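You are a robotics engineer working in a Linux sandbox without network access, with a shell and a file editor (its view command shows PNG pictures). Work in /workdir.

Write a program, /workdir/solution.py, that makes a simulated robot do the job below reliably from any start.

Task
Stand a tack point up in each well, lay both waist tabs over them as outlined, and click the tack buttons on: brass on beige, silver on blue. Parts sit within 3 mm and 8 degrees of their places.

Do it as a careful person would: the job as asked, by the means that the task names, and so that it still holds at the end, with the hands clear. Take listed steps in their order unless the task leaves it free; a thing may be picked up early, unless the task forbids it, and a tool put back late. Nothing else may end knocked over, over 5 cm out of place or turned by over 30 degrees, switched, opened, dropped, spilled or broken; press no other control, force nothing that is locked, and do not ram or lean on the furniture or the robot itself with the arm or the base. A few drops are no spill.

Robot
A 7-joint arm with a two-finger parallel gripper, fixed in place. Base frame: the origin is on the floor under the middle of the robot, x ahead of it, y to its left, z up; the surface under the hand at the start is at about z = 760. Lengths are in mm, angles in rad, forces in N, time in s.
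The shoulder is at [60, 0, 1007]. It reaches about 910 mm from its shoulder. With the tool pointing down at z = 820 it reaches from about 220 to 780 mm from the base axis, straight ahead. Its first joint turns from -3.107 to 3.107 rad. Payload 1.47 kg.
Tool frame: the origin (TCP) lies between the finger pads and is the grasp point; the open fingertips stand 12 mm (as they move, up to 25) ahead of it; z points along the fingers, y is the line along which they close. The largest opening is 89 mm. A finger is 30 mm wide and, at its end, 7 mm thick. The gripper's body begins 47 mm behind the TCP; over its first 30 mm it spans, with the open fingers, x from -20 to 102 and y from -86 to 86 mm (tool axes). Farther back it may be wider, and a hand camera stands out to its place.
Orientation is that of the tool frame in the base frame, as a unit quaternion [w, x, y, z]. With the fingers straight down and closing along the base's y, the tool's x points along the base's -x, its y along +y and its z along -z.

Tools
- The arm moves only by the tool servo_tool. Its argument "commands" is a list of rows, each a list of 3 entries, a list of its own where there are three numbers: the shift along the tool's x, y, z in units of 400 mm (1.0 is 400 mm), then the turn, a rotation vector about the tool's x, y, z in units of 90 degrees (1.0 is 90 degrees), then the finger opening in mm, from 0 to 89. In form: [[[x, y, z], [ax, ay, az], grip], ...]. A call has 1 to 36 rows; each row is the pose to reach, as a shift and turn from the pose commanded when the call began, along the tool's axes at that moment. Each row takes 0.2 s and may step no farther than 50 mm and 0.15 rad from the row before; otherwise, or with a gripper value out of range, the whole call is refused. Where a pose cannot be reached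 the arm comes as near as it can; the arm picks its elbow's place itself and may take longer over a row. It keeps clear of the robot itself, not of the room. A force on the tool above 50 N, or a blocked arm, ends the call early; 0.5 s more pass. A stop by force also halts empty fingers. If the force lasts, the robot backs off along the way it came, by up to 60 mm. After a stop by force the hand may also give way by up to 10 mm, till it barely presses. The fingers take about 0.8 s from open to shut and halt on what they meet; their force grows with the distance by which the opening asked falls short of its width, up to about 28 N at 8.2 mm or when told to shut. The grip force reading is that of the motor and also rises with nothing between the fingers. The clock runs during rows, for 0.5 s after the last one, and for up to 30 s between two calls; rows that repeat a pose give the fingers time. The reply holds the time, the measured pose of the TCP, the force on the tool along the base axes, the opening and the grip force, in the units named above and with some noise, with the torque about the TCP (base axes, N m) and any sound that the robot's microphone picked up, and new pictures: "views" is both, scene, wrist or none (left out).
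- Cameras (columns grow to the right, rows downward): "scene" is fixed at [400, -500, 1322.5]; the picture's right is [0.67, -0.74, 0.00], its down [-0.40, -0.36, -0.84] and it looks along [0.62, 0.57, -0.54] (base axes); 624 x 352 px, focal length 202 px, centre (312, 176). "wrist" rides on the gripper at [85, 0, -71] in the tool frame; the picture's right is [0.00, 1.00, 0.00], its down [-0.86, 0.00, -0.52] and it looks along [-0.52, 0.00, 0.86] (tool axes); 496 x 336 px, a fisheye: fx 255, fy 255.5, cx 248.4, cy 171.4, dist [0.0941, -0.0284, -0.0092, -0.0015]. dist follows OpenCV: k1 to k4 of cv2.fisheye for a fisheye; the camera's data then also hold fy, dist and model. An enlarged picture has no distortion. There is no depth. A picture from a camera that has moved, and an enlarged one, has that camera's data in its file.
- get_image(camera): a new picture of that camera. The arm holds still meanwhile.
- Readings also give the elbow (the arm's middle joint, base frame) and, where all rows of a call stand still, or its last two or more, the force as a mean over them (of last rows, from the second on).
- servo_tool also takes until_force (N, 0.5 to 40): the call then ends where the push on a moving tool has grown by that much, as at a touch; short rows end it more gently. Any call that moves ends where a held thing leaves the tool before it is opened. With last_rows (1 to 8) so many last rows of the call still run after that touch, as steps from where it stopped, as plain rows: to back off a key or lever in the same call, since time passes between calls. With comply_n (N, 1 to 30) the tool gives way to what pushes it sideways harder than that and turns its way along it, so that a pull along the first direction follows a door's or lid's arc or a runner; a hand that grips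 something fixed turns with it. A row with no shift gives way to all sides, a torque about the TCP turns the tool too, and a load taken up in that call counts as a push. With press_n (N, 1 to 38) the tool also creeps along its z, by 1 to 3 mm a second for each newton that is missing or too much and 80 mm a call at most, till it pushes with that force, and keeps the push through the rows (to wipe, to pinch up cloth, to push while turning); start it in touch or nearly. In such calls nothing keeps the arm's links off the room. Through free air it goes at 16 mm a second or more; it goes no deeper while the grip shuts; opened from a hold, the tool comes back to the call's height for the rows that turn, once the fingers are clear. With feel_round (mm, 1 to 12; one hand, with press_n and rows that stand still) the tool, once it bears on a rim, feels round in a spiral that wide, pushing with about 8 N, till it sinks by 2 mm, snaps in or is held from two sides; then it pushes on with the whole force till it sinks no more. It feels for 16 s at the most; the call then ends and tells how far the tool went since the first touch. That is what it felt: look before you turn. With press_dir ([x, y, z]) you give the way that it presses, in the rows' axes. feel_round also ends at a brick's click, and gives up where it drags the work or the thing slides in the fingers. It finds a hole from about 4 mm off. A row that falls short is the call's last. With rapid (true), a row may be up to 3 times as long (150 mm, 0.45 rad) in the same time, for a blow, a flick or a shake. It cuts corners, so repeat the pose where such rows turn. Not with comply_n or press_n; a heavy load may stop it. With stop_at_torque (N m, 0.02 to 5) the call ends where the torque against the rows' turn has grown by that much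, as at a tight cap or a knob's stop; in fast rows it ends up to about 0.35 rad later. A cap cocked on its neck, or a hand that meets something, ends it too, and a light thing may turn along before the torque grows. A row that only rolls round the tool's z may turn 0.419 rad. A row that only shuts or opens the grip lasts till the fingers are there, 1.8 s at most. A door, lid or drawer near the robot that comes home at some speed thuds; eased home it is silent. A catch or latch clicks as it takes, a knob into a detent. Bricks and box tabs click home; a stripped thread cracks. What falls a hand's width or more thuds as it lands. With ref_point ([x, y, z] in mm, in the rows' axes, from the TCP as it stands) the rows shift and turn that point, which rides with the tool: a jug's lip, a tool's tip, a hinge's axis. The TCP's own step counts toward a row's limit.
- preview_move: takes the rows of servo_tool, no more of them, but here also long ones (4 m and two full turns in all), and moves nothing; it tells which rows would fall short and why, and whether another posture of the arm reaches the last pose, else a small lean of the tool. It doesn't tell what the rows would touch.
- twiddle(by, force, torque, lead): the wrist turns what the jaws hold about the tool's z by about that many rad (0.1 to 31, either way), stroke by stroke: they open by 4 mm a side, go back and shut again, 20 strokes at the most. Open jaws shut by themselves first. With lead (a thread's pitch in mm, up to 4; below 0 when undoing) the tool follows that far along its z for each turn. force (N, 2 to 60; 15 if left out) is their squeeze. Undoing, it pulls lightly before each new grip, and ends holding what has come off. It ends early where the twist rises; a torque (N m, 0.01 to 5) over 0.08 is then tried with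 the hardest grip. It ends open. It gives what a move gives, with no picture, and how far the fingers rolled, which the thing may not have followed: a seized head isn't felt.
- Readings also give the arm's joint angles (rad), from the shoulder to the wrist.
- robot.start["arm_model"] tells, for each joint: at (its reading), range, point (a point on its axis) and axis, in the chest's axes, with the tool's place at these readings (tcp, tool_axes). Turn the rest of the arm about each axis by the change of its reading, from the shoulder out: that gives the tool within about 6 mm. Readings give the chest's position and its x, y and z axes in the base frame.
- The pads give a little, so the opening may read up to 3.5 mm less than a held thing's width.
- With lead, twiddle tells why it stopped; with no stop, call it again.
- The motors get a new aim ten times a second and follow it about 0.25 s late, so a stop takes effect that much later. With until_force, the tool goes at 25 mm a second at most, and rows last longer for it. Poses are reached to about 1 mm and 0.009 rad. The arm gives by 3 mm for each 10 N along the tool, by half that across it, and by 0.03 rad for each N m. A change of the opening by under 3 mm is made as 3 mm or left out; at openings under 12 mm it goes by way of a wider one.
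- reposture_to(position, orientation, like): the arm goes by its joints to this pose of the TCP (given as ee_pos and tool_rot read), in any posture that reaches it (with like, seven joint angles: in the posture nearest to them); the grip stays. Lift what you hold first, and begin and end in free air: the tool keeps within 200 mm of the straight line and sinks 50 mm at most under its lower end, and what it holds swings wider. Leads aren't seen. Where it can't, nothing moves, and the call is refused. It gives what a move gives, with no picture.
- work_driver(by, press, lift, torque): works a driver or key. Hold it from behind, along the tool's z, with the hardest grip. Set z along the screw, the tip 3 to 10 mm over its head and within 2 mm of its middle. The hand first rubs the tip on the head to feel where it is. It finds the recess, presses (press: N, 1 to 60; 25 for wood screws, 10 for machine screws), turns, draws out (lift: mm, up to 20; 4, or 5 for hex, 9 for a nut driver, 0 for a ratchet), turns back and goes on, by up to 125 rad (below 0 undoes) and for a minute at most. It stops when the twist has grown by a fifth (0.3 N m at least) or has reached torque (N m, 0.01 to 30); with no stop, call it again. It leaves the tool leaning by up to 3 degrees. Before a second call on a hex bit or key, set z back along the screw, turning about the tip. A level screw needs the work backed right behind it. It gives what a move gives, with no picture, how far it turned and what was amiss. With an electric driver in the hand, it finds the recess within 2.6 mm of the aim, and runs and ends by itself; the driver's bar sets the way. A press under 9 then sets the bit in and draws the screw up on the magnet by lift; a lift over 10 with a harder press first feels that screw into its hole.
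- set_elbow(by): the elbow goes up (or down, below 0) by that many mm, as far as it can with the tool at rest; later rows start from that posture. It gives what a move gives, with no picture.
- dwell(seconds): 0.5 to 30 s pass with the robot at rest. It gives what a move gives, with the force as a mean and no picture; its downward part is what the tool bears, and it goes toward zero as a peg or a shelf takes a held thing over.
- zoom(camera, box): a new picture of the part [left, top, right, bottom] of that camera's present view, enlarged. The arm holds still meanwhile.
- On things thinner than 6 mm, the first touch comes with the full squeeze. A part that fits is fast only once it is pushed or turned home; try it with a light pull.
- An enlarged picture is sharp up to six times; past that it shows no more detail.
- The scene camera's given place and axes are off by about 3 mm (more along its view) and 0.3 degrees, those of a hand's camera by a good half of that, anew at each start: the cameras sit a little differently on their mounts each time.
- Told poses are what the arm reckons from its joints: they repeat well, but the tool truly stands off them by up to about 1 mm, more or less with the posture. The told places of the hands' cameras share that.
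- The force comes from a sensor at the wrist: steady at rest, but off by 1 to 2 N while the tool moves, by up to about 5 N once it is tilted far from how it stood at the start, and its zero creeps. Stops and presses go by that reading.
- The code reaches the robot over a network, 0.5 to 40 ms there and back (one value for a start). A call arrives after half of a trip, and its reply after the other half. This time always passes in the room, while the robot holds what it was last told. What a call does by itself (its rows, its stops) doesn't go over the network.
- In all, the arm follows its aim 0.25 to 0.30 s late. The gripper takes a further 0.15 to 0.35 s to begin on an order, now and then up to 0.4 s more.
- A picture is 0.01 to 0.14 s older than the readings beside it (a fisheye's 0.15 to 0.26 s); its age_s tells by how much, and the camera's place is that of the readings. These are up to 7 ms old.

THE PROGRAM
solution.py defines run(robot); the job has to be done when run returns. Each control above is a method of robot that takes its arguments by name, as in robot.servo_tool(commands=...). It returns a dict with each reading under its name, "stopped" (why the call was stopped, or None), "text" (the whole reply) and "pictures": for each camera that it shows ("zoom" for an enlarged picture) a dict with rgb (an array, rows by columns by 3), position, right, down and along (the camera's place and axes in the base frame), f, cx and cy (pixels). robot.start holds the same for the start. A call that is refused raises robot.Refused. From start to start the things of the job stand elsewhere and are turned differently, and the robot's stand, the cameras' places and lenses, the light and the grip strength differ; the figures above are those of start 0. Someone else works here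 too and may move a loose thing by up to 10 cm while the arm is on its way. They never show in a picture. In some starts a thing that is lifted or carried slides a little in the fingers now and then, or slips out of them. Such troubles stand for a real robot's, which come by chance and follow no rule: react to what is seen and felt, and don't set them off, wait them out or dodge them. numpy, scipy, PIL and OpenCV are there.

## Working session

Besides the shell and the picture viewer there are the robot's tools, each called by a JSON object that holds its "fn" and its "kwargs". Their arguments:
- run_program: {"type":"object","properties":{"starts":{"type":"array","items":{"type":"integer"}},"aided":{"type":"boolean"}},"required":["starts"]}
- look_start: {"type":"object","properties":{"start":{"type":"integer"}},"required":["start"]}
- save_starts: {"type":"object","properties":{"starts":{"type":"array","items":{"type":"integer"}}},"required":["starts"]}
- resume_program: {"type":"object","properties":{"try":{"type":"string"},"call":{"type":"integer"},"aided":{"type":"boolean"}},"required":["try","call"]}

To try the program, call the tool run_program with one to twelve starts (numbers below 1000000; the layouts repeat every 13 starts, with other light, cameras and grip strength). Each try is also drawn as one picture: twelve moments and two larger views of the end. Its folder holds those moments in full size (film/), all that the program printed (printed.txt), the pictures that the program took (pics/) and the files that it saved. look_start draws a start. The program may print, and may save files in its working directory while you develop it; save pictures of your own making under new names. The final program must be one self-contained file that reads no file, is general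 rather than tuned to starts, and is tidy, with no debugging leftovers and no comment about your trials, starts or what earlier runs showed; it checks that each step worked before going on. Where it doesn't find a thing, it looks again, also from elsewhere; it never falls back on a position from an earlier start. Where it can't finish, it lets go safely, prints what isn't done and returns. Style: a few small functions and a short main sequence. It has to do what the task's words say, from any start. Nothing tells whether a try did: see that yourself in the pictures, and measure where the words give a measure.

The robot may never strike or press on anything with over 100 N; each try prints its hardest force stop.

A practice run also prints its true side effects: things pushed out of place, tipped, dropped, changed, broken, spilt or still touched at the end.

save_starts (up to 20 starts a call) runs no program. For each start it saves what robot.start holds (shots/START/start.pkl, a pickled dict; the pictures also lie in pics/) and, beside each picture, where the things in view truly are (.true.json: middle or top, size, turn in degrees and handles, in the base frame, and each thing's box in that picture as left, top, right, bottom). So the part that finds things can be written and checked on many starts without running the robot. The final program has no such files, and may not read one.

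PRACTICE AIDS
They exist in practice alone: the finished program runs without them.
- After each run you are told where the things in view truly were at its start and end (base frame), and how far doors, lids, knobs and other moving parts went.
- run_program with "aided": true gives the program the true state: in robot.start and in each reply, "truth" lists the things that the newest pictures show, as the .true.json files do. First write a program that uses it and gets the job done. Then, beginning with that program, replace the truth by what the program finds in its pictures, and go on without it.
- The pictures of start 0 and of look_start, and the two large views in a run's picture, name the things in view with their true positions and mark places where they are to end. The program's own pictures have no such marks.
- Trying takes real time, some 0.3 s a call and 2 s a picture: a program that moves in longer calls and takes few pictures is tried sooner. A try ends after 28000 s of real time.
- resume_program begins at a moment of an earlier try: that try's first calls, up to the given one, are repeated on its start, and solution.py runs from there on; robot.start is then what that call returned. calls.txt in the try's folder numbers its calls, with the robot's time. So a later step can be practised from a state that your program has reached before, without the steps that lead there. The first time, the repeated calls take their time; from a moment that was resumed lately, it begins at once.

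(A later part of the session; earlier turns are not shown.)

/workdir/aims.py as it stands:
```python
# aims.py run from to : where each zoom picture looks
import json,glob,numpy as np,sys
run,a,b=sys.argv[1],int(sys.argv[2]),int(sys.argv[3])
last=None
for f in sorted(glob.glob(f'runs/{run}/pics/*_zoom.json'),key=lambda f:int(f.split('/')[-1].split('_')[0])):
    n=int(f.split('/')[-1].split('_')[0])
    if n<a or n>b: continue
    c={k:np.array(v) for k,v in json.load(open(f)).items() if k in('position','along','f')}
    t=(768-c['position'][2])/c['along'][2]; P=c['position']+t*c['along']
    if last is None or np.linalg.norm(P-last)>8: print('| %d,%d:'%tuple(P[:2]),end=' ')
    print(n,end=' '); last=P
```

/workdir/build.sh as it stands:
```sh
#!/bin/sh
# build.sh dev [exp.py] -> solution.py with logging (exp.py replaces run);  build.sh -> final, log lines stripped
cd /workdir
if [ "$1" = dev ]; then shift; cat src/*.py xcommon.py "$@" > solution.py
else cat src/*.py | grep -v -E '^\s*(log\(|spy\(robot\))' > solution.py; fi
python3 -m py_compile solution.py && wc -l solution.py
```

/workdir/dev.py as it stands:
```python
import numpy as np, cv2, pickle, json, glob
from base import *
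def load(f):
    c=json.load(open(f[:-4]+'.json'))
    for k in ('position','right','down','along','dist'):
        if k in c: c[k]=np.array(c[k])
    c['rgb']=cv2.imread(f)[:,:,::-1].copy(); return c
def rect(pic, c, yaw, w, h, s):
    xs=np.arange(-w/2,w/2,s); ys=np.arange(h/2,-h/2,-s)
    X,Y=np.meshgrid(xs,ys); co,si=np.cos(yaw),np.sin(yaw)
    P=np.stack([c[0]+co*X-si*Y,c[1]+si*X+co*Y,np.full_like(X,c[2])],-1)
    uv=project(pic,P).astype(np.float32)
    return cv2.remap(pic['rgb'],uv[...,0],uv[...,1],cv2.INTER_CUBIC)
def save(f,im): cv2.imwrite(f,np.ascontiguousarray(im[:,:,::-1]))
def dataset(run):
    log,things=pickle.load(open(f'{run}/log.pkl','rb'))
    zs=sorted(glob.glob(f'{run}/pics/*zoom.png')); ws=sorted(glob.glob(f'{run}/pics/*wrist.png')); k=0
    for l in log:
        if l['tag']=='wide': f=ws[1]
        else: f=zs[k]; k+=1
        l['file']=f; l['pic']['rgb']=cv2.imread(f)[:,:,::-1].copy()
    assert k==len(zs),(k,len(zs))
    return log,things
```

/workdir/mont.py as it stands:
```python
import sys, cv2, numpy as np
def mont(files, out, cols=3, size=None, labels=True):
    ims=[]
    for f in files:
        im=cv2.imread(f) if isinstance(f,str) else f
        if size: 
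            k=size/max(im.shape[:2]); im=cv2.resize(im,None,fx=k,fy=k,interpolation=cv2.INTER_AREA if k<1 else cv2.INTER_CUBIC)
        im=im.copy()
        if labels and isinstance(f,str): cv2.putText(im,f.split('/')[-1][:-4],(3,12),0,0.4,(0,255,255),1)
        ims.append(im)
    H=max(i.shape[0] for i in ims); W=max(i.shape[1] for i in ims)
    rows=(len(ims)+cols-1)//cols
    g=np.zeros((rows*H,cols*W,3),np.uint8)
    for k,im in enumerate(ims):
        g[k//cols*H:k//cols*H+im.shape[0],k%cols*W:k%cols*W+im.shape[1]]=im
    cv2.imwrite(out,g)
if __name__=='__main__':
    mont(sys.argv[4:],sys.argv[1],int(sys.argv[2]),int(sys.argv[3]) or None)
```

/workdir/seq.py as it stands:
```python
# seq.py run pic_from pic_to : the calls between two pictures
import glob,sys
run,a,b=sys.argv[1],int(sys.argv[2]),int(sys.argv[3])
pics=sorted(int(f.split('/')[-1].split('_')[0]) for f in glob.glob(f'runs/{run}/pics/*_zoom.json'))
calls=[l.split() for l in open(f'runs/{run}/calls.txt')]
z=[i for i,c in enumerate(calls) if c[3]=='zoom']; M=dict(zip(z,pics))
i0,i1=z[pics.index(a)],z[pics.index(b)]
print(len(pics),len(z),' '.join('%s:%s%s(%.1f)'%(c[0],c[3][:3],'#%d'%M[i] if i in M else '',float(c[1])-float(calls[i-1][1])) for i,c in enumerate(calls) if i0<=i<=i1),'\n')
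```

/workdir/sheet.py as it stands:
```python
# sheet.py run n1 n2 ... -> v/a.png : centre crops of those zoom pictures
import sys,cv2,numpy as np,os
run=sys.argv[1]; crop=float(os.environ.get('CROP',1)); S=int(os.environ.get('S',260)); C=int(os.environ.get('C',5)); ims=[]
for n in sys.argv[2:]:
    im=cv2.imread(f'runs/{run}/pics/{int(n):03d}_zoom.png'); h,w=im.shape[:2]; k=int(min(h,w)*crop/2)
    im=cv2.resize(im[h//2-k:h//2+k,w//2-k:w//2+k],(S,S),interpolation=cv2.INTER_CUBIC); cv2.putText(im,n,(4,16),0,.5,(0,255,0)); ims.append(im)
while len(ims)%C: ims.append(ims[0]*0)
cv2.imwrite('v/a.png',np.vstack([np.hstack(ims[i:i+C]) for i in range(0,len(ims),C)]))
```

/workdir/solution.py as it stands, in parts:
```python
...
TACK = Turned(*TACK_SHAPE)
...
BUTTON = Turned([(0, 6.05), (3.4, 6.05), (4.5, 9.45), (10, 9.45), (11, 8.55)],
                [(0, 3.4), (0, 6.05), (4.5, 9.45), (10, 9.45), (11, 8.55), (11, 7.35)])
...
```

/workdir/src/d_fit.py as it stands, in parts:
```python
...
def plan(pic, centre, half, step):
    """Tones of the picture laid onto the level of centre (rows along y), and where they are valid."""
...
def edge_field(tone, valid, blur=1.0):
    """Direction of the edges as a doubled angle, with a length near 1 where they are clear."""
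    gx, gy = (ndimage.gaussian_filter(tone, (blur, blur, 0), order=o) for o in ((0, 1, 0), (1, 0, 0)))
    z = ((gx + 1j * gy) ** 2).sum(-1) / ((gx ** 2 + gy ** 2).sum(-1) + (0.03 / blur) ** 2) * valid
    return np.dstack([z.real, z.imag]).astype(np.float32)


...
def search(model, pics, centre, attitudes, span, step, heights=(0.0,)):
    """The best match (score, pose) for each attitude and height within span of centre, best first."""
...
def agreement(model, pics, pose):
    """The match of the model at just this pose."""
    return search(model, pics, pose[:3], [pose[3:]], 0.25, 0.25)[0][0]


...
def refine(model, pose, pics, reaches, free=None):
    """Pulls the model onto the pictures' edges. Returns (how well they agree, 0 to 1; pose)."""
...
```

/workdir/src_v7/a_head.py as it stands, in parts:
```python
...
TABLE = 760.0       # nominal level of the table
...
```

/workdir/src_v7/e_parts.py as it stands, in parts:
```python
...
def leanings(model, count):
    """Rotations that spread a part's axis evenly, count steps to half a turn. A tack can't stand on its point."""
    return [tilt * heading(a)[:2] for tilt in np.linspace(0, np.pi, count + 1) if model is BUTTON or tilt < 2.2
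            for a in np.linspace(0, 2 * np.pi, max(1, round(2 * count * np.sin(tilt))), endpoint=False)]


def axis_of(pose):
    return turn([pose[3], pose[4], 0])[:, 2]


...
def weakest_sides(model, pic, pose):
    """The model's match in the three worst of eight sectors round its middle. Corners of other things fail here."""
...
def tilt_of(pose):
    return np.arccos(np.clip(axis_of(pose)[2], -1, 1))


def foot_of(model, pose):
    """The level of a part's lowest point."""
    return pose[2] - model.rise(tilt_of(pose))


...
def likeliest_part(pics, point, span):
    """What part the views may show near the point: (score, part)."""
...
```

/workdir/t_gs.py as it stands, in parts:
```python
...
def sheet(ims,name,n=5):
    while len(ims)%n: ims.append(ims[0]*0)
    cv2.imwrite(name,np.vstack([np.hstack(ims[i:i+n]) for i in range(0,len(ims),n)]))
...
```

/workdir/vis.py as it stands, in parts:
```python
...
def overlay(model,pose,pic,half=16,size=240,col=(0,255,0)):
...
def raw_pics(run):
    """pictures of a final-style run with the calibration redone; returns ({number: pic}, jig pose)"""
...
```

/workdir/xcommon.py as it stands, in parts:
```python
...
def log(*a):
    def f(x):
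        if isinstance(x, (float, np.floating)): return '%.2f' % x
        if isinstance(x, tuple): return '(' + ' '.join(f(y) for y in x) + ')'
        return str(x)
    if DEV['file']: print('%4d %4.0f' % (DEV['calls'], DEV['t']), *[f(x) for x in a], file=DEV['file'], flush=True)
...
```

{"fn": "resume_program", "kwargs": {"try": "055_start107", "call": 746, "aided": true}}

```text
start 107: the program ran to its end; ended at 1347 s after 23 calls; force stops 0; side effects: tab tack0 is still touched; picture: runs/056_start107/film.png
truly, at the start (base frame, mm): button jig middle [407.0, 404.0, 766.0], turned -50.0 degrees; beige waist tab middle [291.0, 479.0, 774.0], turned 46.0 degrees; copper tack middle [571.0, 164.0, 767.0], turned -116.0 degrees; copper tack middle [529.0, 341.0, 773.0], turned -11.0 degrees; blue waist tab middle [239.0, 528.0, 774.0], turned 46.0 degrees; copper tack middle [670.0, 286.0, 767.0], turned -35.0 degrees; copper tack middle [329.0, 287.0, 767.0], turned -29.0 degrees; copper tack middle [657.0, 342.0, 770.0], turned -170.0 degrees; brass tack button middle [572.0, 381.0, 765.0], turned -117.0 degrees; brass tack button middle [619.0, 329.0, 765.0], turned -166.0 degrees; brass tack button middle [380.0, 242.0, 765.0], turned -111.0 degrees; silver tack button middle [620.0, 222.0, 765.0], turned 126.0 degrees; silver tack button middle [412.0, 172.0, 765.0], turned -134.0 degrees; silver tack button middle [533.0, 419.0, 765.0], turned 124.0 degrees; green button board middle [520.0, 259.0, 763.0], turned -45.0 degrees; pencil middle [649.0, 366.0, 764.0], turned -51.0 degrees
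truly, at the end (base frame, mm): button jig middle [407.0, 404.0, 766.0], turned -50.0 degrees; beige waist tab middle [291.0, 479.0, 774.0], turned 46.0 degrees; copper tack middle [265.0, 377.0, 917.0], turned -110.0 degrees; copper tack middle [374.0, 390.0, 778.0], turned 174.0 degrees; copper tack middle [348.0, 422.0, 778.0], turned -100.0 degrees; blue waist tab middle [239.0, 528.0, 774.0], turned 46.0 degrees; copper tack middle [329.0, 287.0, 767.0], turned -29.0 degrees; brass tack button middle [572.0, 381.0, 765.0], turned -117.0 degrees; brass tack button middle [619.0, 329.0, 765.0], turned -166.0 degrees; brass tack button middle [380.0, 242.0, 765.0], turned -111.0 degrees; silver tack button middle [620.0, 222.0, 765.0], turned 126.0 degrees; silver tack button middle [533.0, 419.0, 765.0], turned 124.0 degrees; tab rest middle [263.0, 501.0, 766.0], turned -44.0 degrees; denim patch middle [456.0, 552.0, 763.0], its own corners [[403.0, 537.0, 761.0], [467.0, 508.0, 761.0], [507.0, 566.0, 761.0], [445.0, 595.0, 761.0]], 100% lying open; green button board middle [520.0, 259.0, 763.0], turned -45.0 degrees; twill pocket piece middle [388.0, 666.0, 761.0], its own corners [[290.0, 661.0, 761.0], [383.0, 575.0, 761.0], [481.0, 669.0, 761.0], [389.0, 756.0, 761.0]], 100% lying open
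start t 0 open 13.9 28.1 p [267.5 368.1 856.9] pitch -0.14 yz 0.00 tack in hand [-4.94  0.82 23.83] tilt 116 None
risen t 1321.1 open 13.9 28.1 p [267.7 368.  940.5] pitch -0.14 yz 0.00 tack in hand [-5.    0.99 24.45] tilt 116 None
pitch t 1325.2 open 13.9 27.9 p [268.  368.1 940. ] pitch 1.19 yz 0.00 tack in hand [-4.34  0.19 23.88] tilt 40 None
pitch t 1329.6 open 13.9 28.4 p [267.8 367.9 940. ] pitch -0.20 yz -0.00 tack in hand [-4.61 -0.08 24.37] tilt 119 None
pitch t 1334.1 open 13.9 28.8 p [267.5 368.3 940.4] pitch 1.19 yz 0.00 tack in hand [-4.8   0.65 24.09] tilt 40 None
pitch t 1338.3 open 13.9 27.8 p [267.7 368.1 940.3] pitch -0.20 yz 0.00 tack in hand [-4.43 -0.18 23.66] tilt 119 None
pitch t 1342.7 open 13.9 27.5 p [267.1 368.2 939.9] pitch 1.19 yz 0.00 tack in hand [-4.27  0.21 23.9 ] tilt 40 None
pitch t 1347.2 open 13.9 27.4 p [267.4 368.4 940.1] pitch -0.20 yz 0.00 tack in hand [-4.15  0.53 24.41] tilt 119 None
```

```bash
cd /workdir && cat > exp26.py <<'E'

def run(robot):
    print(robot.start['text'][:900])
    r = robot.dwell(seconds=0.5); r['pictures'] = robot.get_image(camera='wrist')['pictures']
    print(r['opening'], r['ee_pos'], r['tool_rot'])
E
./build.sh dev exp26.py; cat trip.log; python3 -c "
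import pickle;print(len(pickle.load(open('trip.pkl','rb'))))"
```

```text
1471 solution.py
566
429
```

{"fn": "resume_program", "kwargs": {"try": "055_start107", "call": 750, "aided": true}}

```text
start 107: the program ran to its end; ended at 1329 s after 2 calls; force stops 0; side effects: tab tack0 is still touched; picture: runs/057_start107/film.png
truly, at the start (base frame, mm): button jig middle [407.0, 404.0, 766.0], turned -50.0 degrees; beige waist tab middle [291.0, 479.0, 774.0], turned 46.0 degrees; copper tack middle [571.0, 164.0, 767.0], turned -116.0 degrees; copper tack middle [529.0, 341.0, 773.0], turned -11.0 degrees; blue waist tab middle [239.0, 528.0, 774.0], turned 46.0 degrees; copper tack middle [670.0, 286.0, 767.0], turned -35.0 degrees; copper tack middle [329.0, 287.0, 767.0], turned -29.0 degrees; copper tack middle [657.0, 342.0, 770.0], turned -170.0 degrees; brass tack button middle [572.0, 381.0, 765.0], turned -117.0 degrees; brass tack button middle [619.0, 329.0, 765.0], turned -166.0 degrees; brass tack button middle [380.0, 242.0, 765.0], turned -111.0 degrees; silver tack button middle [620.0, 222.0, 765.0], turned 126.0 degrees; silver tack button middle [412.0, 172.0, 765.0], turned -134.0 degrees; silver tack button middle [533.0, 419.0, 765.0], turned 124.0 degrees; green button board middle [520.0, 259.0, 763.0], turned -45.0 degrees; pencil middle [649.0, 366.0, 764.0], turned -51.0 degrees
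truly, at the end (base frame, mm): button jig middle [407.0, 404.0, 766.0], turned -50.0 degrees; beige waist tab middle [291.0, 479.0, 774.0], turned 46.0 degrees; copper tack middle [308.0, 348.0, 840.0], turned 117.0 degrees; blue waist tab middle [239.0, 528.0, 774.0], turned 46.0 degrees; copper tack middle [670.0, 286.0, 767.0], turned -35.0 degrees; copper tack middle [329.0, 287.0, 767.0], turned -29.0 degrees; copper tack middle [657.0, 342.0, 770.0], turned -170.0 degrees; brass tack button middle [572.0, 381.0, 765.0], turned -117.0 degrees; brass tack button middle [619.0, 329.0, 765.0], turned -166.0 degrees; brass tack button middle [380.0, 242.0, 765.0], turned -111.0 degrees; silver tack button middle [620.0, 222.0, 765.0], turned 126.0 degrees; silver tack button middle [412.0, 172.0, 765.0], turned -134.0 degrees; silver tack button middle [533.0, 419.0, 765.0], turned 124.0 degrees; tab rest middle [263.0, 501.0, 766.0], turned -44.0 degrees; denim patch middle [456.0, 552.0, 763.0], its own corners [[403.0, 537.0, 761.0], [467.0, 508.0, 761.0], [507.0, 566.0, 761.0], [445.0, 595.0, 761.0]], 100% lying open; green button board middle [520.0, 259.0, 763.0], turned -45.0 degrees
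t: 1328.3
ee_pos: [308.9, 368.7, 853.2]
tool_rot: [-0.396, -0.585, 0.586, -0.397]
force: [0.1, 1.5, -0.6]
mean force: [0.02, 1.66, -0.62]
torque: [-0.18, -0.05, -0.02]
opening: 13.9
finger_force: 27.9
joint angles: [1.569, 1.131, -0.668, 1.096, -0.044, 2.091, 2.452]
elbow: [92.8, 282.9, 1094.1]
joints allow a turn about the tool's z of: [1.222, -6.109]
chest position: [0.1, -0.0, 1007.2]
chest axes: [[1.0, 0.0, 0.0], [0.0, 1.0, 0.0], [0.0, 0.0, 1.0]]
13.9 [309.0, 368.7, 853.2] [-0.396, -0.585, 0.586, -0.397]
```

```bash
cd /workdir
./build.sh; python3 - <<'E'
import pickle,numpy as np,sys
sys.path.insert(0,'/workdir')
R=pickle.load(open('trip.pkl','rb')); print(len(R))
print(np.histogram([r['score'] for r in R],bins=np.arange(0,1.05,0.05))[0])
from vis import *
S=sorted([r for r in R if 0.37<r['score']<0.62],key=lambda r:r['score']); print(len(S))
ims=[]
for r in S[:60]:
    pic=raw_pics(r['run'])[0](r['ns'][2]); im=overlay(TACK if r['kind']=='tack' else BUTTON,r['pose'],pic,half=22,size=130)
    cv2.putText(im,'%.2f %s'%(r['score'],r['kind'][:3]),(2,12),0,.4,(0,255,255)); cv2.putText(im,'%s %d'%(r['run'][9:],r['ns'][0]),(2,125),0,.4,(0,255,255)); ims.append(im)
while len(ims)%10: ims.append(ims[0]*0)
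cv2.imwrite('v/a.png',np.vstack([np.hstack(ims[i:i+10]) for i in range(0,len(ims),10)]))
E
```

```text
1380 solution.py
473
[12  8 20  5 14 21 17 11  7  1  3  5  2 25 46 68 94 87 22  4]
19
```

View /workdir/v/a.png

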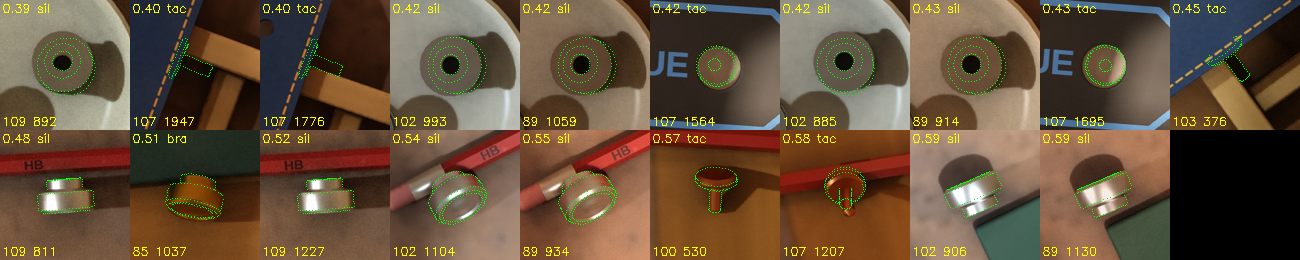

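```bash
cd /workdir && python3 aims.py 055_start109 770 857; echo; python3 - <<'E'
from vis import *
R=pickle.load(open('trip.pkl','rb')); print(len(R))
for name in ('tack','button'):
    for lab,f in (('flat',lambda t:t<0.35 or t>2.8),('tilted',lambda t:0.35<=t<=2.8)):
        s=sorted(round(float(r['score']),2) for r in R if name==r['kind'].split()[-1] and f(tilt_of(r['pose'])) and 0.28<r['score']<0.7)
        print(name,lab,s)
get,jig,ns=raw_pics('055_start109')
rng=np.random.default_rng(0)
for r in R:
    if r['run']=='055_start109' and r['ns'][0] in (811,1227):
        pics=[get(n) for n in r['ns']]
        for k in range(4):
            P=np.r_[r['X'][:2],767]+np.r_[rng.normal(0,1,2),0]; s,part=likeliest_part(pics,P,12); print(r['ns'],P,round(s,3),part.kind.name,part.pose)
E
```

```text
| 617,241: 771 | 448,464: 779 780 781 782 790 791 | 486,426: 802 803 804 805 | 653,425: 811 814 817 | 548,672: 821 824 827 | 660,513: 831 834 837 | 564,652: 842 845 848 | 344,367: 854 855 856 857 
491
tack flat [0.3, 0.42, 0.43, 0.67, 0.67, 0.67, 0.7, 0.7]
tack tilted [0.29, 0.29, 0.29, 0.3, 0.31, 0.31, 0.31, 0.31, 0.32, 0.32, 0.33, 0.34, 0.34, 0.35, 0.36, 0.36, 0.36, 0.36, 0.36, 0.37, 0.37, 0.4, 0.4, 0.42, 0.45, 0.45, 0.57, 0.58, 0.62, 0.65, 0.66, 0.67, 0.68, 0.68, 0.69, 0.69]
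button flat [0.29, 0.34, 0.35, 0.39, 0.42, 0.42, 0.42, 0.43, 0.64, 0.65, 0.68, 0.68, 0.68, 0.69, 0.69, 0.69, 0.7, 0.7]
button tilted [0.29, 0.29, 0.29, 0.3, 0.31, 0.32, 0.33, 0.34, 0.35, 0.35, 0.48, 0.51, 0.52, 0.54, 0.55, 0.59, 0.59, 0.65, 0.66, 0.68, 0.69]
[811, 814, 817] [655.96 423.46 767.  ] 0.474 silver button [655.26 423.84 769.72   1.02  -1.19]
[811, 814, 817] [656.48 423.69 767.  ] 0.437 silver button [655.34 423.72 768.66   1.04  -1.16]
[811, 814, 817] [655.3  423.95 767.  ] 0.247 tack [658.28 426.   771.64  -1.06   1.85]
[811, 814, 817] [657.14 424.54 767.  ] 0.522 silver button [655.12 423.87 769.37   1.    -1.21]
[1227, 1230, 1233] [655.12 422.26 767.  ] 0.454 silver button [655.4  424.08 769.45   1.05  -1.15]
[1227, 1230, 1233] [655.2  423.57 767.  ] 0.435 silver button [655.5  423.95 769.41   1.06  -1.15]
[1227, 1230, 1233] [653.5  423.31 767.  ] 0.452 silver button [655.35 424.12 769.26   1.05  -1.16]
[1227, 1230, 1233] [654.58 422.8  767.  ] 0.45 silver button [655.37 424.11 769.39   1.05  -1.15]
```

```bash
cd /workdir && cat > t_sh.py <<'E'
from vis import *
R=pickle.load(open('trip.pkl','rb')); print(len(R))
get,jig,ns=raw_pics('055_start109')
pics=[get(n) for n in (811,814,817)]
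P=np.array([655.3,423.95,767])
heights = np.arange(TABLE + 2, TABLE + 32, 1.25) - P[2]
found = search(BUTTON, pics, P, leanings(BUTTON, 12), 12, 0.5, heights)
k=0
for s,pose in found:
    if foot_of(BUTTON,pose)>TABLE-2.5:
        q,rp=refine(BUTTON,pose,pics,(1,.7,.4,.4))
        print(round(s,3),pose,'tilt %.2f foot %.1f'%(tilt_of(pose),foot_of(BUTTON,pose)),'->',round(agreement(BUTTON,pics,rp),2),rp); k+=1
        if k==10: break
pose=np.array([655.2,423.87,769.37,1.0,-1.21])
print([round(agreement(BUTTON,[p],pose),2) for p in pics])
ims=[]
for p in pics:
    f=edge_field(*plan(p,pose[:3],15,0.25)); f2=edge_field(*plan(p,pose[:3],15,0.5))
    row=[]
    for g in (f,f2):
        hsv=np.dstack([(np.arctan2(g[...,1],g[...,0])/np.pi*90)%180,np.full(g.shape[:2],255),255*np.hypot(g[...,0],g[...,1])]).astype(np.uint8)
        row.append(cv2.resize(cv2.cvtColor(hsv,cv2.COLOR_HSV2BGR),(300,300),interpolation=0))
    ims.append(np.vstack(row))
cv2.imwrite('v/a.png',np.hstack(ims))
E
python3 t_sh.py
```

```text
521
0.393 [655.8  424.45 764.5    0.13  -0.23] tilt 0.26 foot 757.6 -> 0.29 [655.59 424.49 764.49   0.16  -0.2 ]
0.392 [654.8  423.95 764.5    0.     0.  ] tilt 0.00 foot 759.0 -> 0.31 [654.79 423.99 764.34   0.     0.02]
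0.388 [654.3  424.95 764.5    0.26   0.  ] tilt 0.26 foot 757.6 -> 0.32 [654.28 424.77 764.44   0.24   0.02]
0.388 [655.3  424.45 763.25   0.     0.  ] tilt 0.00 foot 757.8 -> 0.31 [655.14 424.44 763.16   0.01   0.04]
0.386 [654.3  423.45 765.75   0.     0.  ] tilt 0.00 foot 760.2 -> 0.28 [654.14 423.42 765.79  -0.     0.03]
0.386 [656.8  425.45 768.25   0.65  -0.82] tilt 1.05 foot 759.6 -> 0.34 [656.78 425.54 768.34   0.64  -0.81]
0.386 [655.3  423.95 769.5    1.11  -1.11] tilt 1.57 foot 760.0 -> 0.49 [655.18 423.85 769.42   1.01  -1.2 ]
0.385 [655.3  423.95 765.75   0.13  -0.23] tilt 0.26 foot 758.9 -> 0.29 [655.24 423.81 765.87   0.11  -0.24]
0.383 [655.3  423.95 768.25   1.11  -1.11] tilt 1.57 foot 758.8 -> 0.4 [655.23 423.9  768.62   1.05  -1.15]
0.379 [655.3  423.95 764.5   -0.13  -0.23] tilt 0.26 foot 757.6 -> 0.3 [655.25 423.79 764.27  -0.15  -0.23]
[0.39, 0.62, 0.64]
```

View /workdir/v/a.png

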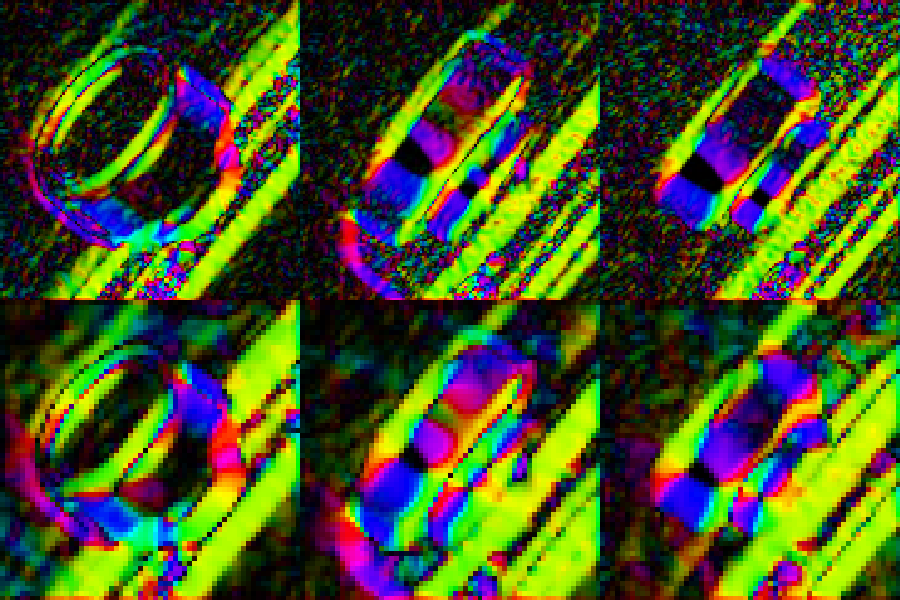

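```bash
cd /workdir && cat > t_sh2.py <<'E'
from vis import *
R=pickle.load(open('trip.pkl','rb')); print(len(R))
S=[r for r in R if 0.28<r['score']<0.68]
out=[]
for r in S:
    get=raw_pics(r['run'])[0]; pics=[get(n) for n in r['ns']]; m=TACK if r['kind']=='tack' else BUTTON; pose=r['pose']
    pen=r['score']-agreement(m,pics,pose)
    v=[np.mean([search(m,[p],pose[:3],[pose[3:]],sp,st)[0][0] for p in pics])+pen for sp,st in ((0.75,0.25),(1.0,0.25),(0.8,0.4))]
    w=np.mean([agreement(m,[p],refine(m,pose,[p],(0.7,0.4),free=[0,1])[1]) for p in pics])+pen
    ws=np.mean([weakest_sides(m,p,pose) for p in pics])+pen
    out.append((r['score'],*v,w,ws,r['kind'][:3],tilt_of(pose),r['run'],r['ns'][0]))
out.sort()
F=np.array([o[:6] for o in out if o[0]<0.46]); T=np.array([o[:6] for o in out if o[0]>=0.46])
print('false top',np.sort(F,0)[-6:].T); print('true low',np.sort(T,0)[:6].T)
for o in out:
    if 0.38<o[0]<0.6: print(np.array(o[:6]),o[6],'%.1f'%o[7],o[8:],)
E
time python3 t_sh2.py
```

```text
530
false top [[0.42 0.42 0.43 0.43 0.45 0.45]
 [0.46 0.47 0.47 0.48 0.49 0.5 ]
 [0.46 0.47 0.47 0.48 0.49 0.56]
 [0.49 0.49 0.5  0.53 0.55 0.55]
 [0.45 0.45 0.46 0.46 0.46 0.48]
 [0.35 0.38 0.39 0.42 0.44 0.48]]
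true low [[0.48 0.51 0.52 0.54 0.55 0.57]
 [0.53 0.56 0.58 0.58 0.59 0.62]
 [0.53 0.56 0.58 0.58 0.59 0.62]
 [0.52 0.54 0.54 0.57 0.6  0.63]
 [0.51 0.52 0.58 0.59 0.59 0.6 ]
 [0.42 0.43 0.47 0.49 0.49 0.52]]
[0.39 0.41 0.41 0.46 0.41 0.31] sil 2.9 ('055_start109', 892)
[0.4  0.43 0.43 0.43 0.41 0.13] tac 1.6 ('055_start107', 1947)
[0.4  0.4  0.4  0.41 0.4  0.11] tac 1.6 ('055_start107', 1776)
[0.42 0.47 0.47 0.5  0.46 0.21] tac 1.8 ('055_start108', 543)
[0.42 0.45 0.45 0.49 0.45 0.32] sil 2.8 ('054_start102', 993)
[0.42 0.45 0.45 0.49 0.44 0.32] sil 2.8 ('053_start89', 1059)
[0.42 0.48 0.48 0.55 0.46 0.42] tac 0.1 ('055_start107', 1564)
[0.42 0.42 0.42 0.46 0.43 0.31] sil 2.8 ('054_start102', 885)
[0.43 0.46 0.46 0.49 0.45 0.32] sil 2.9 ('053_start89', 914)
[0.43 0.47 0.47 0.55 0.46 0.48] tac 0.0 ('055_start107', 1695)
[0.45 0.49 0.49 0.53 0.48 0.31] tac 1.8 ('054_start103', 376)
[0.45 0.5  0.56 0.48 0.44 0.35] tac 2.0 ('055_start108', 280)
[0.48 0.56 0.56 0.57 0.51 0.49] sil 1.6 ('055_start109', 811)
[0.51 0.53 0.53 0.54 0.52 0.49] bra 1.3 ('053_start85', 1037)
[0.52 0.59 0.59 0.6  0.6  0.52] sil 1.6 ('055_start109', 1227)
[0.54 0.58 0.58 0.52 0.58 0.43] sil 1.0 ('054_start102', 1104)
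[0.55 0.58 0.58 0.54 0.59 0.47] sil 1.0 ('053_start89', 934)
[0.57 0.65 0.66 0.65 0.63 0.6 ] tac 2.1 ('054_start100', 530)
[0.58 0.62 0.62 0.63 0.59 0.42] tac 0.5 ('055_start107', 1207)
[0.59 0.64 0.64 0.63 0.65 0.54] sil 1.6 ('054_start102', 906)
[0.59 0.65 0.65 0.64 0.65 0.53] sil 1.6 ('053_start89', 1130)
real	0m20.698s
user	0m11.789s
sys	0m1.932s
```

```bash
cd /workdir && grep -n "log(" src/e_parts.py; cat src/e_parts.py | sed -n 58,95p; grep -h -E " (fit|identify|likeliest|part) " runs/053_start85/log.txt | head -3; python3 aims.py 054_start103 370 395; echo;  python3 aims.py 055_start108 275 300
```

```text
82:    log("identify", tack, button, part.kind.name, part.pose[:3], np.degrees(tilt_of(part.pose)), np.median([colour_at(pic, part.pose[:3], 4) for pic in pics], axis=0), truth(part.pose[:3]))
    return pose[2] - model.rise(tilt_of(pose))


def fit_part(model, pics, point, span):
    """The model's best pose near the point in two or more pictures: (score, pose). Upright is preferred."""
    heights = np.arange(TABLE + 2, TABLE + 32, 1.25) - point[2]
    found = search(model, pics, point, leanings(model, 12), span, 0.5, heights)
    guesses = list(islice((pose for _, pose in found if foot_of(model, pose) > TABLE - 2.5), 300))
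    upright = [pose for pose in guesses if not pose[3:].any()]
    others = [pose for pose in guesses if axis_of(pose) @ axis_of(guesses[0]) < 0.85]
    poses = [refine(model, pose, pics, (1, 0.7, 0.4, 0.4))[1] for pose in guesses[:2] + upright[:1] + others[:1]]
    scores = [agreement(model, pics, pose) + 0.03 * (tilt_of(pose) < 0.1) for pose in poses]
    return max(scores), poses[np.argmax(scores)]


def likeliest_part(pics, point, span):
    """What part the views may show near the point: (score, part)."""
    (tack, tack_pose), (button, pose) = (fit_part(model, pics, point, span) for model in (TACK, BUTTON))
    if tack > button:
        redness = max(colour_at(pic, tack_pose[:3], 4)[0] for pic in pics)
        score, part = tack - 0.1 * (redness < 0.5), Part(COPPER, tack_pose)
    else:
        yellowness = np.median([colour_at(pic, pose[:3], 6)[1] for pic in pics])
        score, part = button, Part(BRASS if yellowness > 0.65 else SILVER, pose)
    log("identify", tack, button, part.kind.name, part.pose[:3], np.degrees(tilt_of(part.pose)), np.median([colour_at(pic, part.pose[:3], 4) for pic in pics], axis=0), truth(part.pose[:3]))
    return score * (foot_of(part.kind.model, part.pose) > TABLE - 4), part


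def identify(pics, point):
    """The part at the point or else near it, or None. A weak match may be the edge of a better one."""
    for span in (12, 28):
        score, part = likeliest_part(pics, point, span)
        if 0.4 < score < 0.65 and not any_within([point], part.pose[:3], 4):
            score, part = likeliest_part(pics, part.pose[:3], 12)
        if score > 0.45:
            return part
    return None

  82  106 identify 0.73 0.29 tack [533.13 298.05 766.08] 0.29 [1.49 0.64] 
 118  167 identify 0.75 0.46 tack [287.75 517.46 777.92] 15.50 [1.35 0.57] 
 142  207 identify 0.77 0.47 tack [287.99 517.53 778.  ] 15.40 [1.34 0.56] 
| 388,347: 372 | 133,616: 376 379 382 | 196,368: 389 390 391 392 | 414,273: 395 
| 342,599: 280 283 286 287 | 190,544: 291 | 308,599: 297 
```

```bash
cd /workdir && python3 - <<'E'
import glob,re
rows=[]
for f in sorted(glob.glob('runs/0[2-5]*/log.txt')):
    L=open(f).read().split('\n')
    for i,l in enumerate(L):
        m=re.match(r'\s*(\d+)\s+\d+ identify ([\d.-]+) ([\d.-]+) (tack|brass button|silver button) \[(.*?)\] ([\d.]+) \[(.*?)\] ?(.*)',l)
        if m and not (' identify ' in L[i+1]):
            s=max(float(m[2]),float(m[3])); t=float(m[6]); red=float(m[7].split()[0])
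            cls='tack' if m[4]=='tack' else 'lean' if 25<t<150 else 'flat'
            if (cls=='lean' and 0.33<s<0.52) or 0.45<=s<0.56: rows.append((cls,s,f[5:-8],m[1],m[4][:3],' '.join('%.0f'%float(x) for x in m[5].split()),round(t),red,m[8][:40],'|',' '.join(L[i+1].split()[2:5])[:24]))
for r in sorted(rows): print(*r)
E
CROP=1 C=6 S=210 python3 sheet.py 055_start108 280 283 286 287 297 $(python3 aims.py 055_start108 298 330 | grep -o ' [0-9]\{3\} ' | head -1)
```

```text
flat 0.45 038_start8 1116 sil 511 800 769 164 0.52 T:none | try silver button
flat 0.45 038_start8 932 sil 511 800 770 168 0.52 T:none | try silver button
lean 0.38 020_start47 1765 sil 737 745 767 62 0.45 T:none | try tack 0.74
lean 0.38 034_start73 588 sil 514 802 775 35 0.46  | survey 335
lean 0.5 053_start85 976 bra 418 293 770 62 1.12  | grasp 5.01 3.29
lean 0.52 023_start44 867 sil 654 425 770 89 0.27 T:silver [-0.2 -1.4 -1.3] tilt 90 | grasp 4.70 3.08
lean 0.52 035_start70 762 sil 652 424 768 89 0.43  | grasp 4.77 3.08
tack 0.46 020_start47 249 tac 363 650 778 1 0.14 T:none | try tack 0.72
tack 0.46 024_start62 116 tac 373 417 778 12 -0.04 T:none | try tack 0.75
tack 0.47 024_start62 163 tac 373 417 778 12 -0.0 T:none | try tack 0.70
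tack 0.51 024_start56 128 tac 152 537 778 2 0.05 T:none | try tack 0.73
tack 0.52 040_start76 548 tac 189 438 778 91 0.64  | grasp 3.89 2.58
tack 0.54 024_start56 185 tac 152 538 779 1 0.05 T:none | try tack 0.69
tack 0.54 038_start8 1126 tac 735 713 786 88 1.17 T:none | try silver button
```

View /workdir/v/a.png

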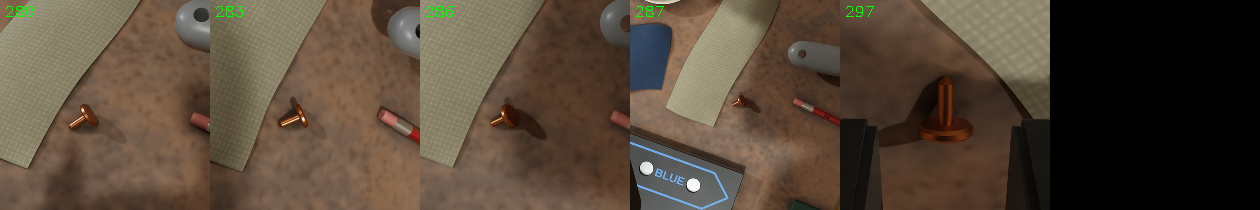

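```bash
cd /workdir && pgrep -f t_trip | wc -l; cat > t_sh3.py <<'E'
from vis import *
R=pickle.load(open('trip.pkl','rb')); print(len(R))
S=sorted([r for r in R if 0.39<r['score']<0.6],key=lambda r:r['score'])
for r in S:
    if r['run'][-3:] in('102','t89') and r['score']<0.45: continue
    get=raw_pics(r['run'])[0]; pics=[get(n) for n in r['ns']]; model=TACK if r['kind']=='tack' else BUTTON; point=np.r_[r['pose'][:2],767]+[.3,.7,0]
    heights = np.arange(TABLE + 2, TABLE + 32, 1.25) - point[2]
    t0=time.time(); found = search(model, pics, point, leanings(model, 12), 12, 0.5, heights); t1=time.time()
    G=[(s,pose) for s,pose in found if foot_of(model, pose) > TABLE - 2.5][:300]
    D=G[:2]
    for s,pose in G:
        if len(D)<8 and all(axis_of(pose)@axis_of(o)<0.9 for _,o in D): D.append((s,pose))
    P=[refine(model,pose,pics,(1,.7,.4,.4))[1] for _,pose in D]; A=[agreement(model,pics,p) for p in P]; t2=time.time()
    b=int(np.argmax(A)); again=refine(model,P[b],pics,(1,.7,.4,.4))[1]
    print(r['run'][9:],r['ns'][0],r['kind'][:3],'%.2f'%r['score'],'coarse %.2f'%G[0][0],np.array(A),'tilt %.0f foot %.1f'%(np.degrees(tilt_of(P[b])),foot_of(model,P[b])),'again %.2f'%agreement(model,pics,again),'t %.1f %.1f'%(t1-t0,t2-t1))
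E
time python3 t_sh3.py
```

```text
3
556
111 921 tac 0.39 coarse 0.44 [0.34 0.36 0.3  0.26 0.26 0.25 0.25 0.27] tilt 106 foot 765.5 again 0.35 t 1.5 1.1
109 892 sil 0.39 coarse 0.46 [0.4  0.38 0.37 0.35 0.33 0.31 0.3  0.31] tilt 164 foot 762.3 again 0.40 t 2.2 1.4
107 1947 tac 0.40 coarse 0.40 [0.38 0.35 0.26 0.26 0.26 0.22 0.25 0.22] tilt 90 foot 757.9 again 0.38 t 1.4 1.2
107 1776 tac 0.40 coarse 0.39 [0.4  0.36 0.32 0.26 0.28 0.23 0.25 0.25] tilt 89 foot 764.0 again 0.40 t 1.4 1.4
108 543 tac 0.42 coarse 0.48 [0.41 0.42 0.28 0.29 0.29 0.27 0.25 0.32] tilt 103 foot 764.7 again 0.41 t 1.6 1.2
107 1564 tac 0.42 coarse 0.55 [0.41 0.37 0.4  0.38 0.39 0.43 0.38 0.33] tilt 120 foot 759.4 again 0.44 t 1.6 1.3
107 1695 tac 0.43 coarse 0.54 [0.44 0.36 0.4  0.41 0.36 0.44 0.34 0.39] tilt 15 foot 767.9 again 0.45 t 1.5 1.4
103 376 tac 0.45 coarse 0.49 [0.44 0.43 0.29 0.25 0.29 0.22 0.31 0.27] tilt 104 foot 764.8 again 0.44 t 1.6 1.2
108 280 tac 0.45 coarse 0.56 [0.69 0.69 0.34 0.28 0.3  0.22 0.15 0.3 ] tilt 118 foot 759.5 again 0.70 t 1.2 0.9
109 811 sil 0.48 coarse 0.39 [0.31 0.3  0.39 0.32 0.3  0.25 0.26 0.25] tilt 91 foot 758.5 again 0.41 t 1.5 0.8
85 1037 bra 0.51 coarse 0.51 [0.52 0.52 0.4  0.35 0.34 0.35 0.35 0.31] tilt 62 foot 760.8 again 0.59 t 1.5 1.0
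109 1227 sil 0.52 coarse 0.40 [0.49 0.32 0.31 0.31 0.31 0.27 0.25 0.26] tilt 90 foot 759.9 again 0.55 t 1.5 1.0
102 1104 sil 0.54 coarse 0.45 [0.54 0.51 0.35 0.35 0.32 0.34 0.32 0.29] tilt 59 foot 760.0 again 0.54 t 1.5 1.0
89 934 sil 0.55 coarse 0.46 [0.55 0.55 0.36 0.35 0.31 0.32 0.33 0.37] tilt 59 foot 760.6 again 0.56 t 1.5 1.0
100 530 tac 0.57 coarse 0.57 [0.54 0.54 0.29 0.3  0.25 0.23 0.22 0.24] tilt 120 foot 759.8 again 0.54 t 1.1 0.9
107 1207 tac 0.58 coarse 0.61 [0.6  0.59 0.41 0.42 0.51 0.46 0.28 0.32] tilt 34 foot 760.0 again 0.64 t 1.1 0.9
102 906 sil 0.59 coarse 0.57 [0.59 0.59 0.33 0.29 0.27 0.31 0.26 0.26] tilt 90 foot 760.6 again 0.59 t 1.5 1.0
89 1130 sil 0.59 coarse 0.58 [0.59 0.59 0.29 0.26 0.27 0.27 0.25 0.26] tilt 90 foot 760.7 again 0.59 t 1.6 0.9
real	0m49.894s
user	0m39.913s
sys	0m3.321s
```

```bash
cd /workdir && python3 - <<'E'
p='src/e_parts.py'; s=open(p).read()
old=s[s.index('def fit_part('):s.index('def likeliest_part(')]
new='''def polish(model, pics, pose):
    """The model's best pose close to this one."""
    leans = [pose[3:] + change for change in product((0, -0.09, 0.09), repeat=2)]
    _, pose = search(model, pics, pose[:3], leans, 1.6, 0.4, np.linspace(-1.5, 1.5, 7))[0]
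    return refine(model, pose, pics, (1, 0.7, 0.7, 0.4, 0.4, 0.4))[1]


def fit_part(model, pics, point, span):
    """The model's best pose near the point in two or more pictures: (score, pose). Upright is preferred.
    Where the likeliest guesses match only weakly, more are tried, and more finely."""
    def rated(pose):
        return agreement(model, pics, pose) + 0.03 * (tilt_of(pose) < 0.1), pose

    heights = np.arange(TABLE + 2, TABLE + 32, 1.25) - point[2]
    found = search(model, pics, point, leanings(model, 12), span, 0.5, heights)
    guesses = list(islice((pose for _, pose in found if foot_of(model, pose) > TABLE - 2.5), 300))
    upright, unlike = [pose for pose in guesses if not pose[3:].any()], []
    for pose in guesses:
        if len(unlike) < 4 and all(axis_of(pose) @ axis_of(other) < 0.85 for other in unlike):
            unlike.append(pose)
    fits = [rated(refine(model, pose, pics, (1, 0.7, 0.4, 0.4))[1]) for pose in guesses[:2] + upright[:1] + unlike[1:2]]
    score, best = max(fits, key=lambda fit: fit[0])
    if score < 0.65:
        fits += [rated(polish(model, pics, pose)) for pose in [best] + unlike]
    return max(fits, key=lambda fit: fit[0])


'''
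open(p,'w').write(s.replace(old,new))
E
cat > t_sh4.py <<'E'
import os
os.environ['OMP_NUM_THREADS']='1'; os.environ['OPENBLAS_NUM_THREADS']='1'
from vis import *
from multiprocessing import Pool
cv2.setNumThreads(1)
R=pickle.load(open('trip.pkl','rb'))
S=sorted([r for r in R if 0.33<r['score']<0.6],key=lambda r:r['score'])
def work(r):
    rng=np.random.default_rng(r['ns'][0]); get=raw_pics(r['run'])[0]; pics=[get(n) for n in r['ns']]; o=[]
    for k in range(3 if r['score']>0.445 else 1):
        t0=time.time(); s,part=likeliest_part(pics,np.r_[r['pose'][:2]+rng.normal(0,1,2),767],12)
        o.append('%.2f %s %.0f f%.0f'%(s,part.kind.name[:3],np.degrees(tilt_of(part.pose)),foot_of(part.kind.model,part.pose)))
    return '%s %d %s %.2f -> %s (%.1fs)'%(r['run'][9:],r['ns'][0],r['kind'][:3],r['score'],' | '.join(o),time.time()-t0)
with Pool(2) as p:
    for l in p.imap(work,S): print(l,flush=True)
E
time timeout 560 python3 t_sh4.py
```

```text
109 821 sil 0.34 -> 0.34 sil 161 f763 (5.4s)
107 1011 tac 0.34 -> 0.35 tac 106 f759 (5.3s)
107 1756 tac 0.34 -> 0.38 tac 99 f758 (5.4s)
102 369 sil 0.34 -> 0.38 tac 98 f765 (5.5s)
89 924 sil 0.35 -> 0.35 sil 149 f761 (5.3s)
102 896 sil 0.35 -> 0.37 sil 159 f762 (5.4s)
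109 1237 sil 0.35 -> 0.35 sil 159 f762 (5.5s)
107 1715 tac 0.35 -> 0.38 tac 89 f762 (5.5s)
112 368 tac 0.35 -> 0.37 tac 105 f765 (5.1s)
102 1024 tac 0.36 -> 0.36 tac 91 f759 (5.4s)
111 880 tac 0.36 -> 0.37 tac 4 f769 (5.4s)
104 144 tac 0.36 -> 0.34 tac 9 f769 (5.7s)
107 1197 tac 0.36 -> 0.39 tac 89 f764 (5.2s)
111 1099 tac 0.36 -> 0.36 tac 10 f768 (5.5s)
107 1766 tac 0.36 -> 0.38 tac 105 f765 (5.4s)
111 1140 tac 0.36 -> 0.00 sil 88 f755 (5.6s)
107 1187 tac 0.36 -> 0.37 tac 91 f764 (5.3s)
107 910 tac 0.37 -> 0.37 tac 87 f763 (5.4s)
107 940 tac 0.37 -> 0.37 tac 103 f765 (5.2s)
111 921 tac 0.39 -> 0.38 tac 105 f766 (5.4s)
109 892 sil 0.39 -> 0.40 sil 165 f763 (5.6s)
107 1947 tac 0.40 -> 0.39 tac 84 f763 (5.5s)
107 1776 tac 0.40 -> 0.40 tac 91 f763 (5.4s)
108 543 tac 0.42 -> 0.42 tac 103 f765 (5.6s)
102 993 sil 0.42 -> 0.42 sil 162 f762 (5.7s)
89 1059 sil 0.42 -> 0.42 sil 165 f762 (5.6s)
107 1564 tac 0.42 -> 0.38 tac 130 f760 (5.7s)
102 885 sil 0.42 -> 0.43 sil 165 f763 (5.8s)
89 914 sil 0.43 -> 0.43 sil 161 f762 (5.8s)
107 1695 tac 0.43 -> 0.38 tac 128 f760 (5.5s)
103 376 tac 0.45 -> 0.44 tac 104 f765 | 0.44 tac 101 f764 | 0.44 tac 104 f765 (5.6s)
108 280 tac 0.45 -> 0.70 tac 118 f760 | 0.69 tac 118 f759 | 0.69 tac 118 f759 (4.3s)
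109 811 sil 0.48 -> 0.53 sil 90 f760 | 0.54 sil 91 f760 | 0.54 sil 91 f760 (5.5s)
85 1037 bra 0.51 -> 0.68 bra 69 f760 | 0.68 bra 69 f760 | 0.68 bra 69 f760 (5.7s)
109 1227 sil 0.52 -> 0.54 sil 91 f760 | 0.54 sil 91 f760 | 0.55 sil 90 f760 (5.5s)
102 1104 sil 0.54 -> 0.54 sil 59 f760 | 0.54 sil 59 f760 | 0.54 sil 59 f760 (6.0s)
89 934 sil 0.55 -> 0.56 sil 59 f761 | 0.56 sil 59 f761 | 0.56 sil 59 f761 (5.6s)
100 530 tac 0.57 -> 0.58 tac 117 f760 | 0.59 tac 117 f760 | 0.58 tac 117 f760 (5.8s)
107 1207 tac 0.58 -> 0.76 tac 45 f760 | 0.63 tac 37 f760 | 0.65 tac 39 f759 (5.6s)
102 906 sil 0.59 -> 0.59 sil 90 f761 | 0.59 sil 90 f761 | 0.59 sil 90 f761 (5.6s)
89 1130 sil 0.59 -> 0.59 sil 90 f761 | 0.59 sil 90 f761 | 0.59 sil 90 f761 (5.5s)
real	2m59.960s
user	5m14.660s
sys	0m30.650s
```

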